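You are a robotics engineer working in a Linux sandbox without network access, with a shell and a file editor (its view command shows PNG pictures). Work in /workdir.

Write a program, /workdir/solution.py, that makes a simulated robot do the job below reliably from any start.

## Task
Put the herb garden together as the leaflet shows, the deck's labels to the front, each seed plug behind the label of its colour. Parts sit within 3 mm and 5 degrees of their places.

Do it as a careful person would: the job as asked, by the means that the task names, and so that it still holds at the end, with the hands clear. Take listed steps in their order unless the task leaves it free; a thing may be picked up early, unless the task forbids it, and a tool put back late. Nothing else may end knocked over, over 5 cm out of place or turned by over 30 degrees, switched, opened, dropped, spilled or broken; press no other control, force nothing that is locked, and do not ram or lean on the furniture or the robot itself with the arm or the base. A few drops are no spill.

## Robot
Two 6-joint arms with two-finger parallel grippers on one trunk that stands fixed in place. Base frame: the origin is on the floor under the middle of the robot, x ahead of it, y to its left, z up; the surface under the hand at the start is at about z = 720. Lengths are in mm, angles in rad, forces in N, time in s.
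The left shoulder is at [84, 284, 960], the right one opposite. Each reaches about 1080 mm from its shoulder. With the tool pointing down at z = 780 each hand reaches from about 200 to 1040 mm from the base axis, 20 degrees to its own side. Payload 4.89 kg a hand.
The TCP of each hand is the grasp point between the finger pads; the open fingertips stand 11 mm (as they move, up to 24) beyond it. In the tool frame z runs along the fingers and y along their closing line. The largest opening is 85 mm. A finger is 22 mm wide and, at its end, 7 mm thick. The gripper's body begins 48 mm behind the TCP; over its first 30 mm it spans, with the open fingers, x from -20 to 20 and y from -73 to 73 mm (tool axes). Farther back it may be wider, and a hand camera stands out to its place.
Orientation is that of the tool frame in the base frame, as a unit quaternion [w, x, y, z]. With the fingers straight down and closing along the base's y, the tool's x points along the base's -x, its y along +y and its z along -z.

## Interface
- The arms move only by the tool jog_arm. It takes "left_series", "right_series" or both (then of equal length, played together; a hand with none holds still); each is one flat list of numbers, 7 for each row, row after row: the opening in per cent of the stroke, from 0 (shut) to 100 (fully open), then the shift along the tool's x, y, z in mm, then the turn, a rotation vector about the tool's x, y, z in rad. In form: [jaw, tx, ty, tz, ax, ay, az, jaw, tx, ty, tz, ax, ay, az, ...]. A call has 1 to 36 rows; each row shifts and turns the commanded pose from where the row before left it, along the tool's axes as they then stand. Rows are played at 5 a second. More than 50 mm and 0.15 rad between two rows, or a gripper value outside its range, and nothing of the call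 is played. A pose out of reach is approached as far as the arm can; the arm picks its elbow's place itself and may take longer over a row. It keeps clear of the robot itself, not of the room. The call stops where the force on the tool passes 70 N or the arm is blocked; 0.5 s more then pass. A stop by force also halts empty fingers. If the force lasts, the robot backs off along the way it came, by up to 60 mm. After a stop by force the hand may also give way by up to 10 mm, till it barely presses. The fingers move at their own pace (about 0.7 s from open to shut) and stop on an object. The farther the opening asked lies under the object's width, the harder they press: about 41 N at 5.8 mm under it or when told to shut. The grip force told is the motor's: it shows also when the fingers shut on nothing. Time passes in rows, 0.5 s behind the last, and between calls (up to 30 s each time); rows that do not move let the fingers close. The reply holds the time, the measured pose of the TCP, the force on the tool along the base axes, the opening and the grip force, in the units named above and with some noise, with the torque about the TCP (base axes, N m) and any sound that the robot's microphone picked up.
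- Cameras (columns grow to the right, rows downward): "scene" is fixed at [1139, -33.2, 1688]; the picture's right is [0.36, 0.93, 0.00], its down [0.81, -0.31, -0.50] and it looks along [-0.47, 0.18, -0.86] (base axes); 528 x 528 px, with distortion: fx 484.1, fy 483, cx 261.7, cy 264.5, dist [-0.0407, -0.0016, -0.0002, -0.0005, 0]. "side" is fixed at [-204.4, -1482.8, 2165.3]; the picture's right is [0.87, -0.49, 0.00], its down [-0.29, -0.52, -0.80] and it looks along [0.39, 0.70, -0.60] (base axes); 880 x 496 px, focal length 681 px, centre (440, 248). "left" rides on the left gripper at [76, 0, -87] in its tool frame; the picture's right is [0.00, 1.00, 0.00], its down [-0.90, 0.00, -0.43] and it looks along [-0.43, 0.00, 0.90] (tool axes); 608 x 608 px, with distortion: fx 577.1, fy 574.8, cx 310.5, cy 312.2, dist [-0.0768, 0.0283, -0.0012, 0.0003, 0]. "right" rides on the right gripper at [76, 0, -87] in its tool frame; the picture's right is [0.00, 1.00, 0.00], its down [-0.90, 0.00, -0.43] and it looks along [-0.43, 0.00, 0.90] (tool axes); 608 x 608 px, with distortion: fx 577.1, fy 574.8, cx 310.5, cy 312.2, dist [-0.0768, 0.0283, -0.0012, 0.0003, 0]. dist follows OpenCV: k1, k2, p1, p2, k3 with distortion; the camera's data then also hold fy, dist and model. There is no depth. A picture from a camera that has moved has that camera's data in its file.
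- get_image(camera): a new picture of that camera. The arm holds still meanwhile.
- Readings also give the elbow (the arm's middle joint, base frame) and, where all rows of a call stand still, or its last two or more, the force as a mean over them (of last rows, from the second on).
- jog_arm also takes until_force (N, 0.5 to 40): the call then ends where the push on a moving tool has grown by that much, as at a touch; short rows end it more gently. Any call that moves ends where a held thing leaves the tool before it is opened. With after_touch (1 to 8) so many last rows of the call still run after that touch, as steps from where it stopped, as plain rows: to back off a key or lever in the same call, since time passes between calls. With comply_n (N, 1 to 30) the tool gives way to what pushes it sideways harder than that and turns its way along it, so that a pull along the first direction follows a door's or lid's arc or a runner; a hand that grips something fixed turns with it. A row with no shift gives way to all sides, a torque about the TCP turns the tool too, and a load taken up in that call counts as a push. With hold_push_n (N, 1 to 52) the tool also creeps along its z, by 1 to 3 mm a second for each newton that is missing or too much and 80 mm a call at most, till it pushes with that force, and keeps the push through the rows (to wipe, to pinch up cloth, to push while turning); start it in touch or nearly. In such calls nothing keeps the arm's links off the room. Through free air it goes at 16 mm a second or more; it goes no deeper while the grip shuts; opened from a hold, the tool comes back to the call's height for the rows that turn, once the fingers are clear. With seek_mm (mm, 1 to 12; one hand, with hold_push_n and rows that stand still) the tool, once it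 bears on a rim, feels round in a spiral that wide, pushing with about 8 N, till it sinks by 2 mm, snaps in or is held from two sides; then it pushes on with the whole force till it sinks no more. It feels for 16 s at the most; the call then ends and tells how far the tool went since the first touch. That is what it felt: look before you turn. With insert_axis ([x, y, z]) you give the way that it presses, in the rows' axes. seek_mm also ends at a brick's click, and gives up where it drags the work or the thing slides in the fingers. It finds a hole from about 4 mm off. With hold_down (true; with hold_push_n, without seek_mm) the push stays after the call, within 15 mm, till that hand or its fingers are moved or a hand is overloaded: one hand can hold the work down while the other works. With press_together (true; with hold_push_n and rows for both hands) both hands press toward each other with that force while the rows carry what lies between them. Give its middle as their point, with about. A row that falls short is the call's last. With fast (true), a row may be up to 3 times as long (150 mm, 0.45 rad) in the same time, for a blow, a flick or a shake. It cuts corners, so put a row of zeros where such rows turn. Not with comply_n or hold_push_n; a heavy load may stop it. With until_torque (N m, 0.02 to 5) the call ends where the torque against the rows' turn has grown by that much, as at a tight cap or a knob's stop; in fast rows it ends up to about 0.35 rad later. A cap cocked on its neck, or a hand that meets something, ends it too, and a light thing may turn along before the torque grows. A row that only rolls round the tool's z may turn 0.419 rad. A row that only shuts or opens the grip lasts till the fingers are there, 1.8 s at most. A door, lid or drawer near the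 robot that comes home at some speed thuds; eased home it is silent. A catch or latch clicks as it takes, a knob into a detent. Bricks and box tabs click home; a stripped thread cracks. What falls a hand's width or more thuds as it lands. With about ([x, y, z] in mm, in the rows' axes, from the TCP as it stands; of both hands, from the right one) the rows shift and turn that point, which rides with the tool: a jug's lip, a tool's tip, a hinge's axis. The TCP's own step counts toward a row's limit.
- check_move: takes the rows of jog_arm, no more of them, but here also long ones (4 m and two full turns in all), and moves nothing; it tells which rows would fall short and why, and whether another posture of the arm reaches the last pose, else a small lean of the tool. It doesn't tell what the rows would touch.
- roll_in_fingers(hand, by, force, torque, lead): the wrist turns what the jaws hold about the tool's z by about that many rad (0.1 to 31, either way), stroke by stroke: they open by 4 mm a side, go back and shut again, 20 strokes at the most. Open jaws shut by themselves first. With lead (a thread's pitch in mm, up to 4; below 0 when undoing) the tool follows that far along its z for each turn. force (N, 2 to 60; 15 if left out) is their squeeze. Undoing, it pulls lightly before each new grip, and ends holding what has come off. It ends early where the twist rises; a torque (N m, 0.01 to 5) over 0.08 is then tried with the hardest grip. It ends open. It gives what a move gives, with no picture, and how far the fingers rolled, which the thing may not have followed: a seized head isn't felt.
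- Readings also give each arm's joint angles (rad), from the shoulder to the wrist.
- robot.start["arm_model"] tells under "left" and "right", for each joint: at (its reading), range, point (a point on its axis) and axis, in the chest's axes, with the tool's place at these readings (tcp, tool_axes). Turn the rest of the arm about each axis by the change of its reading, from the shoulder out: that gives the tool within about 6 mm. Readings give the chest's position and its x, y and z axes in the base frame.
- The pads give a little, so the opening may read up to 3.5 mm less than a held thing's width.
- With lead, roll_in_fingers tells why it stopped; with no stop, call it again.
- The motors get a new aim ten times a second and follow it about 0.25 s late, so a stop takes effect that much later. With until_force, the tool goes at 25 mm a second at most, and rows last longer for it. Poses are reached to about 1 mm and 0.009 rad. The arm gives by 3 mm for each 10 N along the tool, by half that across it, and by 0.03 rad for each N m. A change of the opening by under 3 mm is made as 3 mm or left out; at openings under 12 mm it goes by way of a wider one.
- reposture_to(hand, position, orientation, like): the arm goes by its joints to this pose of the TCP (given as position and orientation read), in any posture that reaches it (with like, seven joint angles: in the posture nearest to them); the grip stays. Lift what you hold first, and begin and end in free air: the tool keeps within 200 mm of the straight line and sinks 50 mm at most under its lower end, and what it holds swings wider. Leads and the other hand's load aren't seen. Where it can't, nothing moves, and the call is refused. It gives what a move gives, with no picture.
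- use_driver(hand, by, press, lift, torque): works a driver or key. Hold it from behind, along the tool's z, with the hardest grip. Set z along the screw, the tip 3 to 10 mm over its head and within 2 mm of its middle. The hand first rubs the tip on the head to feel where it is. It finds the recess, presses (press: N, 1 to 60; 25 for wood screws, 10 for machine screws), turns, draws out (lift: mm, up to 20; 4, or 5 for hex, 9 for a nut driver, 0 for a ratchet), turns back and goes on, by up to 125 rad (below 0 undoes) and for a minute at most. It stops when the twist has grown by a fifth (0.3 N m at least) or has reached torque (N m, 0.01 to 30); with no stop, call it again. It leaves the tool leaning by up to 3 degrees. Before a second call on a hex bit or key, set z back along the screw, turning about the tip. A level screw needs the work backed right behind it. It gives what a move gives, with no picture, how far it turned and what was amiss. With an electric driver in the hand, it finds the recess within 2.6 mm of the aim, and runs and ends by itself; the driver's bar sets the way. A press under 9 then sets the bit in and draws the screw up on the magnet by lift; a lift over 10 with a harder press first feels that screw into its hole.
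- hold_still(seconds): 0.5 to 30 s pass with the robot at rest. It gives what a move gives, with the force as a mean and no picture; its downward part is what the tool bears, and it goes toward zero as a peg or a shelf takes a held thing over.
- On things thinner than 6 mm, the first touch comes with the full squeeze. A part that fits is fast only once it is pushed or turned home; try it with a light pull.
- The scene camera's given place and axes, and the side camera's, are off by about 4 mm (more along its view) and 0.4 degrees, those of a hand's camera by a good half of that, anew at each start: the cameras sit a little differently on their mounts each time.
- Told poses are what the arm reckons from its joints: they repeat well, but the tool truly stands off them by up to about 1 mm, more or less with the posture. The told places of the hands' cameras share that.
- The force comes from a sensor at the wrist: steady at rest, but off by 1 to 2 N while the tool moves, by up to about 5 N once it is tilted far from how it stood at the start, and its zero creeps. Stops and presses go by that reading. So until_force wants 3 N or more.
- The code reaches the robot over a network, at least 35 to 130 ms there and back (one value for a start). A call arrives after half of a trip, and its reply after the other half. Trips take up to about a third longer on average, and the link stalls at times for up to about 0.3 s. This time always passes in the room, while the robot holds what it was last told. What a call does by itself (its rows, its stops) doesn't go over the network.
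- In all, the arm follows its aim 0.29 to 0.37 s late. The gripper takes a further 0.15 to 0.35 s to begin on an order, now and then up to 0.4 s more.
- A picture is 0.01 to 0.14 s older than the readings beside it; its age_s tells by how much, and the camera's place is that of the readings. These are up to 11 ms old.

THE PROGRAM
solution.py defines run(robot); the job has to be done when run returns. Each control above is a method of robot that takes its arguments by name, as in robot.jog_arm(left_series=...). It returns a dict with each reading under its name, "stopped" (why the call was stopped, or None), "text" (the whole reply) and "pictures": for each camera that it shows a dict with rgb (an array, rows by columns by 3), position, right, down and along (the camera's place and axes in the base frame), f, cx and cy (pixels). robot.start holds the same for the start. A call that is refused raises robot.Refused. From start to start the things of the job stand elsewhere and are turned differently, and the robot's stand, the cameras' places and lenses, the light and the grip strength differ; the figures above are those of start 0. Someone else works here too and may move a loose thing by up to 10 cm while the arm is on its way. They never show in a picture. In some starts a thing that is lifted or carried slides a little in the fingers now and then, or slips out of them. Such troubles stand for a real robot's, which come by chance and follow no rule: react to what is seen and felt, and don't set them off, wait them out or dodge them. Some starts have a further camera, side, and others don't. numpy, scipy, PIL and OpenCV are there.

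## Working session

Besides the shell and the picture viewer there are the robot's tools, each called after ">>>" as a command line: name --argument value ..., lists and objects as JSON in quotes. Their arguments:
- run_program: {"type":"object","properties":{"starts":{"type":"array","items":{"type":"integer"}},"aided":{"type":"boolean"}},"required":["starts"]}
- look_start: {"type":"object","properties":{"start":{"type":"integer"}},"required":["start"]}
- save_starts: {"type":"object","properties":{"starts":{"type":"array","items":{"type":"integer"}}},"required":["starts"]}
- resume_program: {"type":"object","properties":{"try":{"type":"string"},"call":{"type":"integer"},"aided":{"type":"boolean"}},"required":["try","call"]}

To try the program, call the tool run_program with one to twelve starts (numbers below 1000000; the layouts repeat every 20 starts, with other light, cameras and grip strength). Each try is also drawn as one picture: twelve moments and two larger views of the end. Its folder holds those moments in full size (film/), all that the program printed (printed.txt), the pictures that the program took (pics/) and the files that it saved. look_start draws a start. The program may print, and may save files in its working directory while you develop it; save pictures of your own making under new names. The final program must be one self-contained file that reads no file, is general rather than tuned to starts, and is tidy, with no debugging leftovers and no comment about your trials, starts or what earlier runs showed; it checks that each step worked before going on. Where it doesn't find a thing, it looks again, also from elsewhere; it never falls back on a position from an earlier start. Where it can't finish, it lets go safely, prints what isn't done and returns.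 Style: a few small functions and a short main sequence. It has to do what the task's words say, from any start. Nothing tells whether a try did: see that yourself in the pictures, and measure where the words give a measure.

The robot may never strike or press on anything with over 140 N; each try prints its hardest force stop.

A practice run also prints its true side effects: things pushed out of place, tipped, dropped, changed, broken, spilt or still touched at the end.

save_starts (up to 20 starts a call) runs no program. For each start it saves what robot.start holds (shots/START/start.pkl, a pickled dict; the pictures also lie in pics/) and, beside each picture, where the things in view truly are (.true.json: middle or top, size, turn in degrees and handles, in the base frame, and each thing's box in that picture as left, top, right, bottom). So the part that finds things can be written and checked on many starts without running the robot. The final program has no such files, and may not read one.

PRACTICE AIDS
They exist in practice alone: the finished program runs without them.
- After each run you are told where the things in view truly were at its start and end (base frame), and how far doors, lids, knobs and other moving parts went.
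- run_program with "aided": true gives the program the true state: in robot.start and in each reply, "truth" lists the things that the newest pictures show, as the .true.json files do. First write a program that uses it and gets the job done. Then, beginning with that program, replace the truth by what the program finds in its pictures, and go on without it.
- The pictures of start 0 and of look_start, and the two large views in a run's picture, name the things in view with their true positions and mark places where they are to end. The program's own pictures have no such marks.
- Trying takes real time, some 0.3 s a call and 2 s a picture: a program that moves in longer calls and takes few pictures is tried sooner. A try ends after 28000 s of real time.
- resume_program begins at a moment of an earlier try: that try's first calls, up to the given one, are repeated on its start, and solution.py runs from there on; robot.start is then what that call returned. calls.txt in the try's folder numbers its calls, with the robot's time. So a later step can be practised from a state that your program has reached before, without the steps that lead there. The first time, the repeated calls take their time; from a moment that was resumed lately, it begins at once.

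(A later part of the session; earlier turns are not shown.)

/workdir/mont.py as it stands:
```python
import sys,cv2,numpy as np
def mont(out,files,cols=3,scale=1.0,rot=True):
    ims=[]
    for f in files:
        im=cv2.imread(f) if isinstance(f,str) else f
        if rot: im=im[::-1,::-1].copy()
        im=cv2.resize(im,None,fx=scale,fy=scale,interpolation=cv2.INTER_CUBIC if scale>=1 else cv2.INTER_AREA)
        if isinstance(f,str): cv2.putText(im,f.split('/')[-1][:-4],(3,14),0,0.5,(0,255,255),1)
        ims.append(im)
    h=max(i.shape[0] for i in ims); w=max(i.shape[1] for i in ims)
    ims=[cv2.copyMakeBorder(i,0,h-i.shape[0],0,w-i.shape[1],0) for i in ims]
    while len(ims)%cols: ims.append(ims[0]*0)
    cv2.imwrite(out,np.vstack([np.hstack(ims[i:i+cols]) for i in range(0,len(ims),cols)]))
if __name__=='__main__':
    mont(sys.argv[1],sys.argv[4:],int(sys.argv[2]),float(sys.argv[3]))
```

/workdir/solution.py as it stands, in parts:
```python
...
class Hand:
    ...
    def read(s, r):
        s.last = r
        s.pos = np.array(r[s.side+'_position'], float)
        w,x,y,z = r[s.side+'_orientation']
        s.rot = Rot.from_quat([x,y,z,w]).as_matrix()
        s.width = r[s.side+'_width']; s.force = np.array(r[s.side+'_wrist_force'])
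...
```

View /workdir/v/a.png

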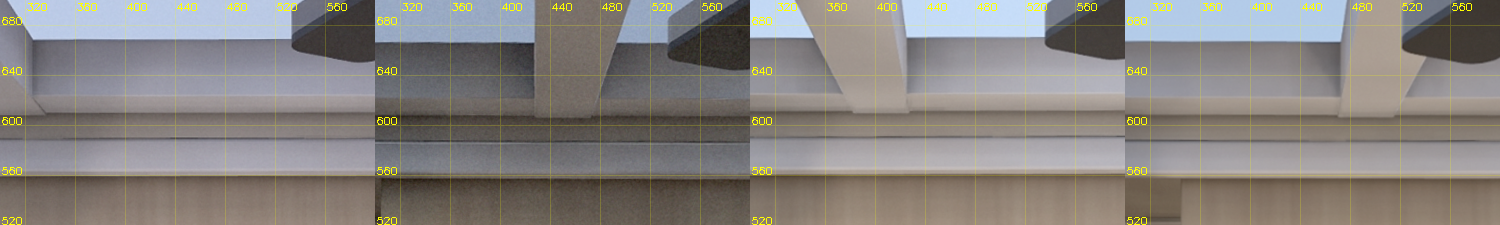

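```bash
cd /workdir
mkdir -p src; cat > src/a_geometry.py <<'EOF'
"""Put the herb garden together: deck, pots, plugs, domes, posts, lamp.

Lengths are in mm, angles in degrees, and a pose is a 4 x 4 matrix in the base frame.
"""
from collections import namedtuple
from itertools import product

import cv2
import numpy as np
from scipy.optimize import least_squares
from scipy.spatial.transform import Rotation

TABLE = 720.0


# ---------------------------------------------------------------- geometry

def shift(x=0.0, y=0.0, z=0.0):
    pose = np.eye(4)
    pose[:3, 3] = x, y, z
    return pose


def turn(x=0.0, y=0.0, z=0.0):
    """The pose that turns by this rotation vector."""
    pose = np.eye(4)
    pose[:3, :3] = cv2.Rodrigues(np.radians([x, y, z]))[0]
    return pose


def nudge(step):
    """The pose of three shifts and three turns."""
    return shift(*step[:3]) @ turn(*step[3:])


def apply(pose, points):
    return np.asarray(points) @ pose[:3, :3].T + pose[:3, 3]


def place_of(pose):
    return pose[:3, 3].copy()


def yaw_of(pose):
    return np.degrees(np.arctan2(pose[1, 0], pose[0, 0]))


def wrap(angle, period=360):
    return (angle + period / 2) % period - period / 2


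def box(xs, ys, zs):
    return np.array(list(product(xs, ys, zs)), float)


def rings(*profile, x=0.0, y=0.0):
    """Points on circles, each given as (radius, height), round an upright axis."""
    angles = np.linspace(0, 2 * np.pi, 48, endpoint=False)
    return np.array([(x + r * np.cos(a), y + r * np.sin(a), z) for r, z in profile for a in angles])


inverse, norm = np.linalg.inv, np.linalg.norm
EOF
cat > dev.py <<'EOF'
import pickle,glob
exec(open('src/a_geometry.py').read())
from mont import mont
def load(i): return pickle.load(open(f'runs/005_start{i}/log.pkl','rb'))
class View:
    def __init__(s,p,corr=np.eye(4)):
        s.told=np.eye(4); s.told[:3]=np.array([p['right'],p['down'],p['along'],p['position']]).T
        s.told[:3,:3]=Rotation.from_matrix(s.told[:3,:3]).as_matrix()
        s.pose=s.told@corr; s.p=p; s.rgb=p['rgb'].astype(np.float32); s.sm=cv2.GaussianBlur(s.rgb,(0,0),0.8)
    def lens(s,c):
        p=s.p; z=np.maximum(c[...,2],1); x=c[...,0]/z; y=c[...,1]/z; r=np.minimum(x*x+y*y,1)
        k1,k2,p1,p2,k3=p['dist']; g=1+k1*r+k2*r*r
        return np.stack([(x*g+2*p1*x*y+p2*(r+2*x*x))*p['f']+p['cx']-.5,(y*g+p1*(r+2*y*y)+2*p2*x*y)*p['fy']+p['cy']-.5],-1)
    def project(s,P): return s.lens(apply(inverse(s.pose),P))
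    def at(s,P):
        px=s.project(np.array(P,float).reshape(-1,3)); ok=(px>3).all(1)&(px<604).all(1)&~((px[:,1]>385)&(abs(px[:,0]-310)>170))
        return np.array([s.sm[int(round(v)),int(round(u))] for u,v in px[ok]]).reshape(-1,3)
EOF
cat > t3.py <<'EOF'
from dev import *
np.set_printoptions(precision=2,suppress=True,linewidth=200)
def f(c): L=np.log(c+8); return np.array([L[...,0]-L[...,1],L[...,1]-L[...,2],L.mean(-1)]).T
res={}
for i in range(10):
    d=load(i); T=d['truth']; tb=[]
    for l in d['log']:
        if l['tag'] not in('survey',): continue
        v=View(l['pic']); 
        ref=np.median(v.at([[x,y,720] for x in range(330,int(T[0]['centre'][0]+100),15) for y in range(int(T[0]['centre'][1]-450),540,15)]),0); tb.append(f(ref))
        for t in T:
            P=shift(*t['centre'][:2],720)@turn(z=t['yaw']); n=t['name']
            if 'plug' in n: S={n:rings((8,44))}
            elif 'pot' in n: S={n:rings((15,50))}
            elif 'dome' in n: S={n:rings((10,20))}
            elif 'tank' in n: S={n:box((-162,162),(-30,30),(70,))}
            else: S={'deck':box((-84,-28,28,84),(0,),(4,)),**{f'label{k}':box((k*56-112-20,k*56-112+20),(-35,-31,-39),(4,)) for k in range(5)}}
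            for k,q in S.items():
                c=v.at(apply(P,q))
                if len(c)>1: res.setdefault(k,[]).append(f(np.median(c,0))-f(ref))
    print(i,np.array(tb).T.round(2).tolist())
for k,r in res.items(): print(k,np.percentile(r,[3,50,97],axis=0).T.round(2).tolist())
EOF
python3 t3.py
```

```text
0 [[0.14000000059604645, 0.11999999731779099, 0.14000000059604645, 0.14000000059604645, 0.1899999976158142, 0.18000000715255737, 0.17000000178813934, 0.18000000715255737], [0.15000000596046448, 0.12999999523162842, 0.1599999964237213, 0.15000000596046448, 0.2199999988079071, 0.20999999344348907, 0.20000000298023224, 0.20000000298023224], [4.809999942779541, 4.809999942779541, 4.75, 4.820000171661377, 4.809999942779541, 4.760000228881836, 4.75, 4.849999904632568]]
1 [[0.15000000596046448, 0.1599999964237213, 0.1599999964237213, 0.14000000059604645, 0.12999999523162842, 0.11999999731779099, 0.11999999731779099, 0.11999999731779099], [0.12999999523162842, 0.14000000059604645, 0.15000000596046448, 0.12999999523162842, 0.12999999523162842, 0.12999999523162842, 0.14000000059604645, 0.12999999523162842], [5.079999923706055, 5.039999961853027, 5.03000020980835, 5.21999979019165, 5.099999904632568, 5.090000152587891, 4.980000019073486, 5.050000190734863]]
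2 [[0.10999999940395355, 0.10999999940395355, 0.10000000149011612, 0.11999999731779099, 0.14000000059604645, 0.14000000059604645, 0.09000000357627869, 0.10000000149011612], [0.07999999821186066, 0.07999999821186066, 0.09000000357627869, 0.09000000357627869, 0.1599999964237213, 0.1599999964237213, 0.10000000149011612, 0.10999999940395355], [4.659999847412109, 4.650000095367432, 4.739999771118164, 4.670000076293945, 4.880000114440918, 4.849999904632568, 4.800000190734863, 4.78000020980835]]
3 [[0.12999999523162842, 0.12999999523162842, 0.15000000596046448, 0.12999999523162842, 0.12999999523162842, 0.12999999523162842, 0.15000000596046448, 0.12999999523162842], [0.15000000596046448, 0.15000000596046448, 0.15000000596046448, 0.1899999976158142, 0.20999999344348907, 0.2199999988079071, 0.20999999344348907, 0.20999999344348907], [4.539999961853027, 4.440000057220459, 4.599999904632568, 4.619999885559082, 5.010000228881836, 4.880000114440918, 4.840000152587891, 4.960000038146973]]
4 [[0.17000000178813934, 0.17000000178813934, 0.18000000715255737, 0.18000000715255737, 0.18000000715255737, 0.18000000715255737, 0.17000000178813934, 0.17000000178813934], [0.10999999940395355, 0.14000000059604645, 0.1599999964237213, 0.17000000178813934, 0.20999999344348907, 0.2199999988079071, 0.20000000298023224, 0.17000000178813934], [4.639999866485596, 4.690000057220459, 4.710000038146973, 4.739999771118164, 4.699999809265137, 4.760000228881836, 4.730000019073486, 4.75]]
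5 [[0.10999999940395355, 0.09000000357627869, 0.05000000074505806, 0.10999999940395355, 0.11999999731779099, 0.11999999731779099, 0.10999999940395355, 0.11999999731779099], [0.11999999731779099, 0.10000000149011612, 0.009999999776482582, 0.11999999731779099, 0.15000000596046448, 0.14000000059604645, 0.15000000596046448, 0.15000000596046448], [4.889999866485596, 4.909999847412109, 4.929999828338623, 4.900000095367432, 4.889999866485596, 4.730000019073486, 4.909999847412109, 4.860000133514404]]
6 [[0.10999999940395355, 0.07000000029802322, 0.10999999940395355, 0.10000000149011612, 0.15000000596046448, 0.15000000596046448, 0.10999999940395355, 0.10999999940395355], [0.10999999940395355, 0.09000000357627869, 0.11999999731779099, 0.14000000059604645, 0.20000000298023224, 0.1899999976158142, 0.11999999731779099, 0.1599999964237213], [4.599999904632568, 4.53000020980835, 4.670000076293945, 4.630000114440918, 4.619999885559082, 4.53000020980835, 4.510000228881836, 4.570000171661377]]
7 [[0.10999999940395355, 0.07999999821186066, 0.0, 0.07999999821186066, 0.15000000596046448, 0.14000000059604645, 0.12999999523162842, 0.14000000059604645], [0.09000000357627869, 0.05999999865889549, -0.009999999776482582, 0.07999999821186066, 0.14000000059604645, 0.14000000059604645, 0.09000000357627869, 0.14000000059604645], [4.639999866485596, 4.590000152587891, 4.769999980926514, 4.679999828338623, 4.769999980926514, 4.789999961853027, 4.860000133514404, 4.78000020980835]]
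8 [[0.15000000596046448, 0.14000000059604645, 0.14000000059604645, 0.15000000596046448, 0.17000000178813934, 0.15000000596046448, 0.11999999731779099, 0.14000000059604645], [0.12999999523162842, 0.12999999523162842, 0.12999999523162842, 0.15000000596046448, 0.20999999344348907, 0.20999999344348907, 0.1599999964237213, 0.1599999964237213], [4.710000038146973, 4.670000076293945, 4.739999771118164, 4.679999828338623, 4.789999961853027, 4.71999979019165, 4.570000171661377, 4.690000057220459]]
9 [[0.15000000596046448, 0.15000000596046448, 0.14000000059604645, 0.15000000596046448, 0.12999999523162842, 0.12999999523162842, 0.09000000357627869, 0.10999999940395355], [0.1599999964237213, 0.1599999964237213, 0.1599999964237213, 0.1899999976158142, 0.1899999976158142, 0.20000000298023224, 0.14000000059604645, 0.14000000059604645], [4.679999828338623, 4.75, 4.690000057220459, 4.699999809265137, 4.659999847412109, 4.710000038146973, 4.75, 4.690000057220459]]
deck [[-0.19, -0.16, -0.14], [-0.27, -0.24, -0.2], [-0.28, -0.03, 0.03]]
label0 [[-0.74, -0.66, -0.37], [-0.1, 0.22, 0.32], [-0.64, -0.5, -0.08]]
label1 [[-0.04, 0.16, 0.23], [-0.88, -0.79, -0.51], [-0.48, -0.34, -0.06]]
label2 [[-0.04, 0.03, 0.06], [0.43, 0.81, 0.99], [-0.22, -0.04, 0.03]]
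label3 [[0.28, 0.43, 0.49], [0.09, 0.36, 0.53], [-0.51, -0.2, -0.01]]
net pot [[-0.19, -0.13, -0.05], [-0.27, -0.2, -0.12], [-1.47, -0.89, -0.61]]
herb garden tank [[-0.15, -0.13, -0.06], [-0.22, -0.17, -0.09], [0.34, 0.48, 0.58]]
label4 [[-0.6, -0.47, -0.32], [-0.77, -0.7, -0.52], [-0.83, -0.42, -0.23]]
green seed plug [[-0.71, -0.66, -0.53], [0.22, 0.28, 0.33], [-0.65, -0.49, -0.34]]
orange seed plug [[0.34, 0.45, 0.49], [0.37, 0.48, 0.53], [-0.31, -0.23, -0.1]]
blue seed plug [[-0.55, -0.51, -0.36], [-0.78, -0.73, -0.58], [-0.48, -0.41, -0.25]]
grow dome [[-0.12, -0.09, -0.06], [-0.14, -0.09, -0.04], [-0.14, -0.01, 0.11]]
yellow seed plug [[0.01, 0.03, 0.06], [0.76, 0.89, 0.95], [-0.12, -0.06, 0.1]]
purple seed plug [[0.17, 0.21, 0.23], [-0.87, -0.83, -0.68], [-0.52, -0.34, -0.25]]
```

```bash
cd /workdir; cat > src/c_vision.py <<'EOF'


# ---------------------------------------------------------------- pictures

def hull_of(pixels):
    """Indices of the corners of the convex hull, clockwise as the picture is seen."""
    return cv2.convexHull(np.float32(pixels), returnPoints=False).ravel()


def sample(image, pixels):
    pixels = np.float32(pixels)
    return cv2.remap(image, np.atleast_2d(pixels[..., 0]), np.atleast_2d(pixels[..., 1]),
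                     cv2.INTER_LINEAR).reshape(pixels.shape[:-1])


class View:
    """A picture of a hand camera, with the pose of that camera."""

    def __init__(self, picture):
        self.lens = [picture[key] for key in ("f", "cx", "cy")] + [picture.get("fy", picture["f"])]
        self.distortion = picture.get("dist", np.zeros(5))
        axes = np.array([picture[key] for key in ("right", "down", "along")]).T
        self.told = shift(*picture["position"])
        self.told[:3, :3] = Rotation.from_matrix(axes).as_matrix()
        self.pose = self.told
        self.rgb = cv2.GaussianBlur(np.float32(picture["rgb"]), (0, 0), 0.8)
        self.clear = np.ones(self.rgb.shape[:2], np.float32)
        self.channels = {}

    def flat(self, points):
        """Where points lie in the plane one unit before the lens."""
        local = apply(inverse(self.pose), points)
        return local[..., :2] / np.maximum(local[..., 2:], 5)

    def project(self, points):
        x, y = np.moveaxis(self.flat(points), -1, 0)
        fx, cx, cy, fy = self.lens
        k1, k2, p1, p2, k3 = self.distortion
        r = np.minimum(x * x + y * y, 1)
        gain = 1 + r * (k1 + r * (k2 + r * k3)) + np.clip(2 * p1 * y + 2 * p2 * x, -0.1, 0.1)
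        return np.stack([(x * gain + p2 * r) * fx + cx - 0.5, (y * gain + p1 * r) * fy + cy - 0.5], -1)

    def channel(self, name):
        """How far each pixel has this look: about 1 higher on the thing than on the table."""
        if name not in self.channels:
            red, green, blue = np.moveaxis(np.log(self.rgb + 8), -1, 0)
            a, b = red - green - WOOD[0], green - blue - WOOD[1]
            if name in HUES:
                hue = (a + 1j * b) / complex(*HUES[name])
                image = np.clip(hue.real, 0, 1.2) * np.clip(2.5 - 6 * abs(np.angle(hue)), 0, 1)
            else:
                ka, kb, klight = LOOKS[name]
                image = ka * a + kb * b + klight * np.log(self.rgb.mean(-1) / self.rgb.mean() + 0.4)
            self.channels[name] = np.float32(image)
        return self.channels[name]

    def outline(self, points, gap=3):
        """Points along the outline of a convex piece, and the outward normals in the picture."""
        corners = points[hull_of(self.flat(points) * 1000)]
        corners = np.vstack([corners, corners[:1]])
        way = np.r_[0, np.cumsum(norm(np.diff(corners, axis=0), axis=1))]
        pixel = norm(corners - place_of(self.pose), axis=1).min() / self.lens[0]
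        count = int(np.clip(way[-1] / pixel / gap, 16, 240))
        at = (np.arange(count) + 0.5) * way[-1] / count
        here, behind, ahead = (np.stack([np.interp(at + d, way, c) for c in corners.T], 1) for d in (0, -0.2, 0.2))
        normals = (self.project(ahead) - self.project(behind)) @ [[0, -1], [1, 0]]
        return here, normals / (norm(normals, axis=1, keepdims=True) + 1e-9)

    def silhouette(self, pieces, grow=0):
        """The pixels that these convex pieces cover."""
        mask = np.zeros(self.clear.shape, np.uint8)
        for points in pieces:
            polygon = np.int32(np.clip(self.project(self.outline(points, 8)[0]), -9000, 9000).round())
            cv2.fillPoly(mask, [polygon], 1)
        disc = cv2.getStructuringElement(cv2.MORPH_ELLIPSE, (2 * abs(grow) + 1,) * 2)
        return np.float32(cv2.dilate(mask, disc) if grow > 0 else cv2.erode(mask, disc))

    def hide(self, pieces, grow=5):
        self.clear = self.clear * (1 - self.silhouette(pieces, grow))


Edges = namedtuple("Edges", "points pixels normals strength piece")


def find_edges(view, shape, pose, reach):
    """Follow the outlines of a shape and take the best edge within reach of each point."""
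    placed = [apply(pose, piece.points) for piece in shape]
    offsets = np.arange(-reach - 3, reach + 4)
    found = []
    for index, piece in enumerate(shape):
        if piece.look is None:
            continue
        points, normals = view.outline(placed[index])
        pixels = view.project(points)
        lines = pixels[:, None] + offsets[:, None] * normals[:, None]
        clear = sample(view.clear, lines) > 0.99
        keep = clear[:, reach:reach + 7].all(1)
        if piece.behind and keep.any():
            keep &= sample(view.silhouette([placed[i] for i in piece.behind]), pixels + 2 * normals) < 0.5
        along = normals[:, None] @ [[0, 1], [-1, 0]]
        profile = sum(sample(view.channel(piece.look), lines + d * along) for d in (-1, 0, 1)) / 3
        step = (profile[:, :-4] + profile[:, 1:-3] - profile[:, 3:-1] - profile[:, 4:]) / 1.5
        before, here, after = step[:, :-2], step[:, 1:-1], step[:, 2:]
        peaks = (here >= before) & (here > after) & clear[:, :-6] & clear[:, 6:]
        merit = peaks * np.clip(here, 0, 0.6) * (1 - 0.5 * abs(offsets[3:-3]) / reach)
        best = np.arange(len(points)), merit.argmax(1)
        bend = np.maximum(2 * here[best] - before[best] - after[best], 1e-6)
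        offset = offsets[3:-3][best[1]] + np.clip((after[best] - before[best]) / bend / 2, -0.5, 0.5)
        columns = (apply(inverse(pose), points), pixels + offset[:, None] * normals, normals,
                   np.clip((here * peaks)[best] / 0.15 - 1, 0, 1), np.full(len(points), index))
        found.append([column[keep] for column in columns])
    return Edges(*map(np.concatenate, zip(*found)))


def misfit(view, edges, pose):
    """By how many pixels the outline of a shape at this pose misses each edge."""
    return ((view.project(apply(pose, edges.points)) - edges.pixels) * edges.normals).sum(1)


def solve(errors, weights, spread, scale, start):
    """Robust least squares over the unknowns whose spread is not zero."""
    spread, unknown = np.array(spread, float), np.array(start, float)
    free = np.flatnonzero(spread)
    for _ in range(4):
        error = errors(unknown)
        slope = np.array([errors(unknown + 0.01 * unit) - error for unit in np.eye(len(spread))[free]]) / 0.01
        weighted = slope * weights / (1 + (error / scale) ** 2) ** 2 / 4
        prior = spread[free] ** -2.0
        unknown[free] -= np.linalg.solve(weighted @ slope.T + np.diag(prior), weighted @ error + prior * unknown[free])
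    return unknown


Fit = namedtuple("Fit", "pose score count")
ON_TABLE = (30, 30, 0, 0, 0, 20)


def fit(views, shape, pose, spread=ON_TABLE, reach=12, frame=None):
    """Move a shape until its outlines lie on the pictures' edges.

    spread tells how far it may shift along and turn about the axes of frame.
    The score is the share of the visible outline that an edge bears out.
    """
    frame = shift(*place_of(pose)) if frame is None else frame
    local = inverse(frame) @ pose
    step = np.zeros(6)

    def errors(step):
        moved = frame @ nudge(step) @ local
        return np.concatenate([misfit(view, edge, moved) for view, edge in zip(views, edges)])

    for span in (reach, reach, max(reach // 2, 3), 3):
        edges = [find_edges(view, shape, frame @ nudge(step) @ local, span) for view in views]
        strength = np.concatenate([edge.strength for edge in edges] + [[]])
        if strength.sum() < 8:
            return Fit(pose, 0.0, len(strength))
        step = solve(errors, strength, spread, 0.6 * span, step)
    return Fit(frame @ nudge(step) @ local, float(np.mean(strength * (abs(errors(step)) < 2))), len(strength))
EOF
cat > src/b_parts.py <<'EOF'

Piece = namedtuple("Piece", "look points behind", defaults=[()])
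WOOD = (0.13, 0.15)
HUES = {"green": (-0.66, 0.27), "purple": (0.19, -0.82), "yellow": (0.03, 0.87), "orange": (0.45, 0.45), "blue": (-0.5, -0.72)}
LOOKS = {"dark": (0, 0, -1.7), "light": (0, 0, 2.5), "grey": (-3, -3, 0), "warm": (3, 3, 0), "clear": (-11, 0, 0)}
def tip(width): return -32.6 + np.sqrt(57.15 ** 2 - (width / 2 - 5) ** 2)
def fingers(w,m=0):
    out=[]
    for s in (-1,1):
        out+=[box((-11-m,11+m),(s*(w/2-m),s*(w/2+7+m)),(tip(w)+m,tip(w)-38)),box((-11-m,11+m),(s*(w/2+3),s*(w/2+15+m)),(tip(w)-5+m,tip(w)-45)),box((-15-m,15+m),(s*(w/2+3),s*(w/2+35)),(tip(w)-40+m,tip(w)-60))]
    return out
EOF
cat > dev.py <<'EOF'
import pickle,glob,sys,time
for f in sorted(glob.glob('src/*.py')): exec(compile(open(f).read(),f,'exec'))
from mont import mont
np.set_printoptions(precision=2,suppress=True,linewidth=200)
def load(i):
    d=pickle.load(open(f'runs/005_start{i}/log.pkl','rb'))
    for l in d['log']:
        v=l['view']=View(l['pic']); T=shift(*l['pos']); T[:3,:3]=l['rot']; l['tool']=T; v.tool=T
        v.hide([apply(T,p) for p in fingers(l['width'],3)])
    return d
def draw(view,shape,pose,im=None,reach=4):
    im=np.uint8(view.rgb[...,::-1]*(0.6+0.4*view.clear[...,None])).copy() if im is None else im
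    e=find_edges(view,shape,pose,reach)
    if len(e.points):
      for p,s,m in zip(view.project(apply(pose,e.points)),e.strength,misfit(view,e,pose)):
        cv2.circle(im,tuple(int(round(c)) for c in p),0,(0,255,0) if s>.5 and abs(m)<2 else (0,0,255),1)
    return im
EOF
cat > t4.py <<'EOF'
from dev import *
TANK=[Piece('dark',rings((8.4,70),x=s*162)) for s in(-1,1)]
def pads(w):
    f=fingers(w); return [Piece('dark',f[0],(1,2)),Piece(None,f[1]),Piece(None,f[2]),Piece('dark',f[3],(4,5)),Piece(None,f[4]),Piece(None,f[5])]
out={};PP=[]
for i in range(10):
    d=load(i); t=d['truth'][0]; P0=shift(*t['centre'][:2],720)@turn(z=t['yaw'])
    for side in('left','right'):
        ls=[l for l in d['log'] if l['side']==side]; vs=[l['view'] for l in ls if l['tag'] in('tank','hole','survey')]
        M=np.mean([inverse(l['tool'])@l['view'].told for l in ls],0)
        E=[]
        for v in vs:
            f=fit([v],TANK,P0,(10,10,3,0,0,2),14); E.append(find_edges(v,TANK,f.pose,3))
        def err(q):
            o=[]
            for v,e in zip(vs,E):
                v.pose=v.told@nudge(q[:6]); pts=e.points.copy(); s=np.sign(pts[:,0]); c=np.c_[s*162,0*s,70+0*s]; pts=c+(pts-c)*(1+q[13]/8.4); pts[:,0]+=s*q[12]
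                o.append(misfit(v,e._replace(points=pts),P0@nudge(q[6:12])))
            return np.concatenate(o)
        w=np.concatenate([e.strength for e in E]); q=np.zeros(14)
        for sc in (20,3,1): q=solve(err,w,[3,3,3,.5,.5,.5,9,9,0,0,0,5,2,1],sc,q)
        out[i,side]=q[:6]
        # pads
        res=[]
        for tag in('survey','grip'):
            l=[l for l in ls if l['tag']==tag][0]; v=View(l['pic']); v.pose=M@nudge(q[:6]); sh=pads(l['width'])
            f=fit([v],sh,np.eye(4),(5,5,5,0,0,0),14); res+=[*place_of(f.pose),f.score]
            if i==0 and side=='left': PP.append(draw(v,sh,f.pose))
        print(i,side[0],q[:6],q[[6,7,11,12,13]],'rms %.2f'%np.median(abs(err(q))[w>.5]),np.array(res))
pickle.dump(out,open('cal.pkl','wb')); mont('v/a.png',[p[300:] for p in PP],2,1.3,False)
EOF
time python3 t4.py
```

```text
0 l [ 0.76  1.17 -3.77 -0.11 -0.16 -0.19] [ 0.59  0.02 -0.24  0.02 -0.11] rms 0.26 [ 0.33 -0.5   0.4   0.77 -0.87 -0.62 -1.78  0.9 ]
0 r [-0.27 -1.23  1.99  0.06 -0.01 -0.01] [-0.61 -1.14 -0.29 -0.08 -0.13] rms 0.30 [ 0.98  0.45  0.2   0.76  0.01  0.29 -2.4   0.81]
1 l [ 0.05  1.3  -3.25  0.05 -0.01  0.32] [-0.64  0.07 -0.38 -0.02 -0.22] rms 0.26 [-0.11  0.47  0.12  0.49 -0.45  0.49 -3.32  0.88]
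1 r [ 0.74 -0.79 -0.53 -0.03 -0.09  0.12] [ 0.35  1.13 -0.29 -0.09 -0.19] rms 0.30 [-3.31  0.57  3.27  0.4  -0.28 -0.6   0.17  0.75]
2 l [-1.47 -1.06 -1.69 -0.16 -0.11  0.06] [ 0.49  0.69 -0.07 -0.29 -0.17] rms 0.21 [-0.53 -0.36  1.1   0.77 -1.32 -0.38 -1.79  0.91]
2 r [ 0.17 -1.33  5.41  0.08  0.12 -0.09] [-0.68 -1.35 -0.16  0.1  -0.16] rms 0.31 [ 1.45  0.22  0.32  0.73  1.03  0.21 -3.29  0.83]
3 l [-1.04  0.14 -2.92  0.21  0.21 -0.2 ] [ 0.06 -0.18 -0.08  0.11 -0.15] rms 0.29 [ 0.39 -0.51  0.58  0.68 -0.04 -0.55 -2.79  0.91]
3 r [-1.45  0.04 -0.45 -0.19  0.08 -0.17] [-1.54  0.98  0.01 -0.01 -0.22] rms 0.34 [-0.62  1.13  1.87  0.77 -1.23  1.11 -1.24  0.91]
4 l [-0.41 -0.19  3.09 -0.03  0.18  0.2 ] [ 0.17 -0.15  0.17  0.04 -0.17] rms 0.28 [-0.17 -0.27  0.54  0.62 -0.83 -0.28 -2.31  0.91]
4 r [-2.16  1.03  0.7   0.01  0.04  0.06] [ 0.21 -1.59  0.15 -0.28 -0.24] rms 0.30 [ 0.49  0.13  0.49  0.76 -0.33  0.11 -1.83  0.87]
5 l [ 2.2  -0.17  1.35  0.07 -0.24 -0.03] [-1.37  0.01  0.6  -0.17 -0.2 ] rms 0.30 [-0.23  0.59  1.    0.67 -0.83  0.59 -2.28  0.82]
5 r [ 0.46  1.9   0.37  0.07 -0.12  0.12] [ 2.57  0.36  0.4  -0.54 -0.26] rms 0.25 [-0.85 -1.32  0.83  0.61 -1.42 -1.36 -2.11  0.81]
6 l [ 1.37 -0.24  3.05  0.08 -0.09 -0.21] [-0.04 -1.36 -0.44  0.14 -0.1 ] rms 0.18 [ 0.81 -0.29 -1.02  0.64  0.32 -0.31 -4.4   0.83]
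6 r [-0.02  0.03  1.31 -0.16  0.11  0.16] [-1.91 -0.53 -0.44  0.08 -0.14] rms 0.24 [ 0.67  0.98  0.99  0.75 -0.21  1.   -1.77  0.9 ]
7 l [ 1.28  0.43 -5.23  0.22 -0.27 -0.01] [-0.12  0.94  0.55 -0.23 -0.22] rms 0.33 [-1.12  0.41  2.36  0.63 -1.84  0.38 -0.36  0.92]
7 r [-0.57  0.28  0.83 -0.12  0.1  -0.24] [ 2.02  1.34  0.41 -0.1  -0.26] rms 0.41 [-0.43 -1.46  0.84  0.62 -0.76 -1.45 -2.97  0.88]
8 l [-2.16 -1.39 -1.17 -0.1  -0.08  0.1 ] [-0.41  0.81  0.09 -0.01 -0.16] rms 0.24 [-0.85 -0.18 -0.61  0.44 -1.4  -0.53 -1.65  0.82]
8 r [ 1.63  1.96 -9.19 -0.05  0.22  0.38] [-0.74 -1.11  0.11 -0.38 -0.26] rms 0.24 [ 0.35  0.61  1.31  0.74 -1.07  0.57 -0.49  0.83]
9 l [-0.93  2.62 -0.65  0.05  0.18 -0.13] [-0.53 -0.67 -0.44 -0.15 -0.19] rms 0.23 [ 0.49 -0.23  0.29  0.77 -0.35 -0.22 -2.43  0.92]
9 r [-0.2   0.55 -4.61 -0.14  0.08 -0.14] [-2.13  0.33 -0.37 -0.27 -0.27] rms 0.22 [-0.71  1.26  2.37  0.73 -1.31  1.2  -0.87  0.94]
real	0m8.435s
user	0m8.168s
sys	0m0.452s
```

View /workdir/v/a.png

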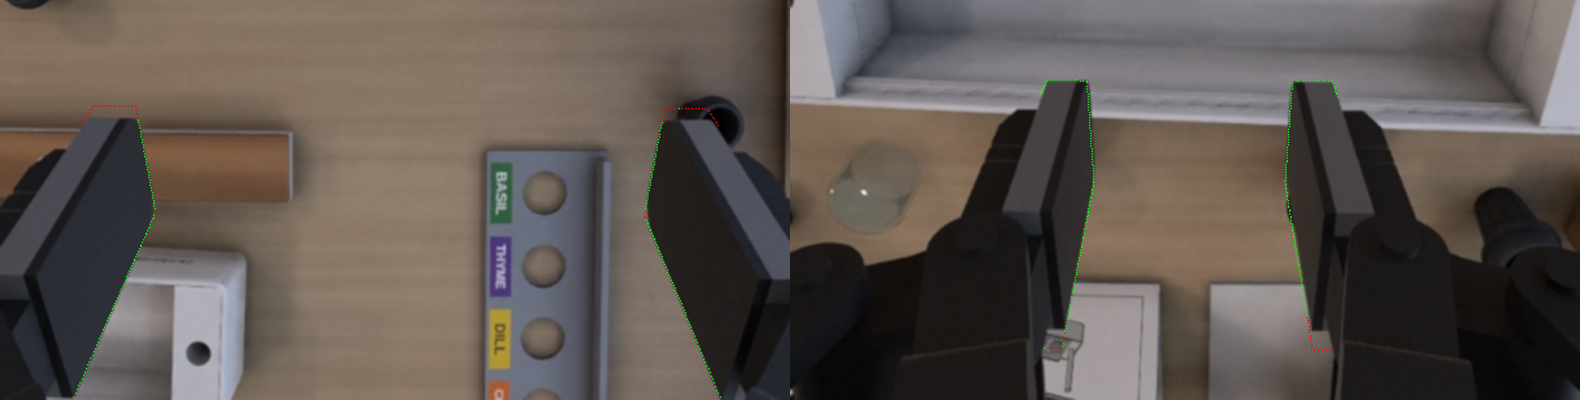

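```bash
cd /workdir; cat >> dev.py <<'EOF'
def dimfit(make,p0,cases,spread,prior=None,reach=4,it=4):
    """cases: list of (views,pose,extra). global dims fit w/ per-case pose marginalised"""
    p=np.array(p0,float); poses=[c[1] for c in cases]; spread=np.array(spread,float); fr=np.flatnonzero(spread)
    for k in range(it):
        H=np.eye(len(p))*0.1; g=np.zeros(len(p)); sc=[]
        for j,(vs,P0,ex) in enumerate(cases):
            sh=make(p,ex); f=fit(vs,sh,P0,spread,10); P=poses[j]=f.pose; sc.append(f.score); Js=[];rs=[];ws=[]
            for v in vs:
                e=find_edges(v,sh,P,reach)
                if not len(e.points): continue
                r=misfit(v,e,P); J=[]
                base=v.project(apply(P,e.points))
                def dist(s2):
                    o=np.zeros(len(r))
                    for ix in set(e.piece):
                        W=apply(P,s2[ix].points); c=W[hull_of(v.flat(W)*1000)]; c=np.vstack([c,c[:1]]); c=np.vstack([np.linspace(a,b,max(1,int(norm(a-b)/4)),endpoint=False) for a,b in zip(c,c[1:])])
                        poly=np.float32(v.project(c))
                        for n in np.flatnonzero(e.piece==ix): o[n]=cv2.pointPolygonTest(poly,tuple(map(float,base[n])),True)
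                    return o
                d0=dist(sh)
                for u in np.eye(len(p)): J.append((dist(make(p+0.3*u,ex))-d0)/0.3)
                F=shift(*place_of(P))
                for u in np.eye(6)[fr]: J.append((misfit(v,e,F@nudge(0.01*u)@inverse(F)@P)-r)/0.01)
                Js.append(np.array(J)); rs.append(r); ws.append(e.strength/(1+(r/1.5)**2)**2/4)
            if not Js: continue
            J=np.hstack(Js); r=np.concatenate(rs); w=np.concatenate(ws); A=(J*w)@J.T; b=(J*w)@r; n=len(p)
            st=np.r_[place_of(P)-place_of(P0),0,0,0][fr]; b[n:]+=st/spread[fr]**2
            C=A[:n,n:]@inverse(A[n:,n:]+np.diag(spread[fr]**-2.)); H+=A[:n,:n]-C@A[n:,:n]; g+=b[:n]-C@b[n:]
        p-=np.linalg.solve(H,g); print(p,'score %.2f'%np.mean(sc))
    return p,poses
def loadcal(i):
    cal=pickle.load(open('cal.pkl','rb')); d=load(i)
    for l in d['log']: l['view'].pose=l['view'].told@nudge(cal[i,l['side']])
    return d
EOF
cat > t5.py <<'EOF'
from dev import *
cal=pickle.load(open('cal.pkl','rb')); D=[loadcal(i) for i in range(10)]
def pads(p,w):
    hx,c,gap,th,t0,t1,ln=p; t=tip(w)+(t0 if w>80 else t1); f=fingers(w,1); o=[]
    for s in(-1,1):
        ys=(s*(w/2+gap),s*(w/2+th)); n=len(o)
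        o+=[Piece('dark',np.vstack([box((-hx,hx),ys,(t-c,t-ln)),box((c-hx,hx-c),ys,(t,)),box((.3*c-hx,hx-.3*c),ys,(t-.3*c,))]),(n+1,n+2)),Piece(None,f[n+1]),Piece(None,f[n+2])]
    return o
cases=[]
for i,d in enumerate(D):
    for side in('left','right'):
        ls=[l for l in d['log'] if l['side']==side]; M=np.mean([inverse(l['tool'])@l['view'].told for l in ls],0)
        for tag in('tank','grip'):
            l=[l for l in ls if l['tag']==tag][0]; v=View(l['pic']); v.pose=M@nudge(cal[i,side]); cases.append(([v],np.eye(4),l['width']))
p,P=dimfit(pads,[11,3,0,7,0,-1,36],cases,(1,1,1,0,0,0),reach=6)
print(np.array([place_of(x) for x in P]).reshape(-1,12))
def tp(t): return shift(*t['centre'][:2],720)@turn(z=t['yaw'])
def deck(p,_):
    pitch,hy,hr,ly,lw,lh,r0,r1,rl,th=p
    return [Piece(None,box((-rl,rl),(r0,r1),(4,26)))]+[Piece(c,box((k*pitch-2*pitch-lw,k*pitch-2*pitch+lw),(ly-lh,ly+lh),(th,)),(0,)) for k,c in enumerate(HUES)]+[Piece('warm',rings((hr,th),x=(k-2)*pitch,y=hy),(0,)) for k in range(5)]+[Piece('grey',box((-144,144),(-45.5,45.5),(0,th)),(0,)),Piece('grey',box((-rl,rl),(r0,r1),(4,26)),(11,))]
cases=[([l['view'] for l in d['log'] if l['side']=='left' and l['tag'] in('deck','survey')],tp(d['truth'][1]),0) for d in D]
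p,P=dimfit(deck,[56,-2,16.3,-35,23,8,37,42,140,4],cases,(3,3,1,0,0,2))
ims=[draw(cases[k][0][-1],deck(p,0),P[k]) for k in (0,7)]
mont('v/a.png',ims,2,1.4,False)
EOF
time python3 t5.py
```

```text
[10.85  4.03 -0.09  6.97  0.49 -0.74 36.67] score 0.87
[10.79  4.12 -0.06  7.14  0.71 -0.4  36.99] score 0.91
[10.79  4.17 -0.02  7.16  0.86 -0.08 37.14] score 0.91
[10.8   4.21  0.01  7.15  0.98  0.23 37.23] score 0.91
[[ 0.11 -0.5  -0.38  0.24 -0.51 -0.18  0.79  0.42 -0.61  1.13  0.41 -0.67]
 [-0.25  0.45 -0.45  0.38  0.51 -1.   -1.15 -0.6  -0.15 -0.65 -0.6  -0.41]
 [-0.73 -0.42  0.29 -0.52 -0.4   0.37  1.19  0.2  -0.44  1.53  0.23 -0.59]
 [ 0.21 -0.55 -0.19  0.62 -0.51 -0.41 -0.82  1.09  1.12 -0.42  1.11  0.89]
 [-0.37 -0.29 -0.29  0.09 -0.3  -0.49  0.26  0.1  -0.26  0.27  0.09  0.02]
 [-0.39  0.57  0.1  -0.13  0.62  0.15 -0.82 -1.39  0.2  -0.73 -1.32  0.23]
 [ 0.61 -0.34 -1.86  0.94 -0.31 -1.88  0.45  0.95  0.25  0.53  0.98  0.39]
 [-1.21  0.38  1.41 -0.8   0.39  1.24 -0.69 -1.46  0.02 -0.09 -1.46 -0.39]
 [-0.21 -0.64 -0.54 -0.55 -0.6   0.3   0.1   0.57  0.58 -0.12  0.58  1.23]
 [ 0.29 -0.26 -0.52  0.4  -0.23 -0.21 -0.91  1.24  1.57 -0.35  1.23  1.24]]
[ 55.93  -1.87  15.93 -34.65  22.56   7.63  36.94  42.52 139.56   4.44] score 0.96
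[ 55.9   -1.8   15.86 -34.54  22.45   7.54  36.89  42.81 139.27   4.64] score 0.98
[ 55.89  -1.77  15.84 -34.5   22.41   7.52  36.86  43.04 139.14   4.78] score 0.98
[ 55.89  -1.75  15.83 -34.48  22.4    7.51  36.88  43.22 139.1    4.87] score 0.98
real	0m27.307s
user	0m25.024s
sys	0m2.451s
```

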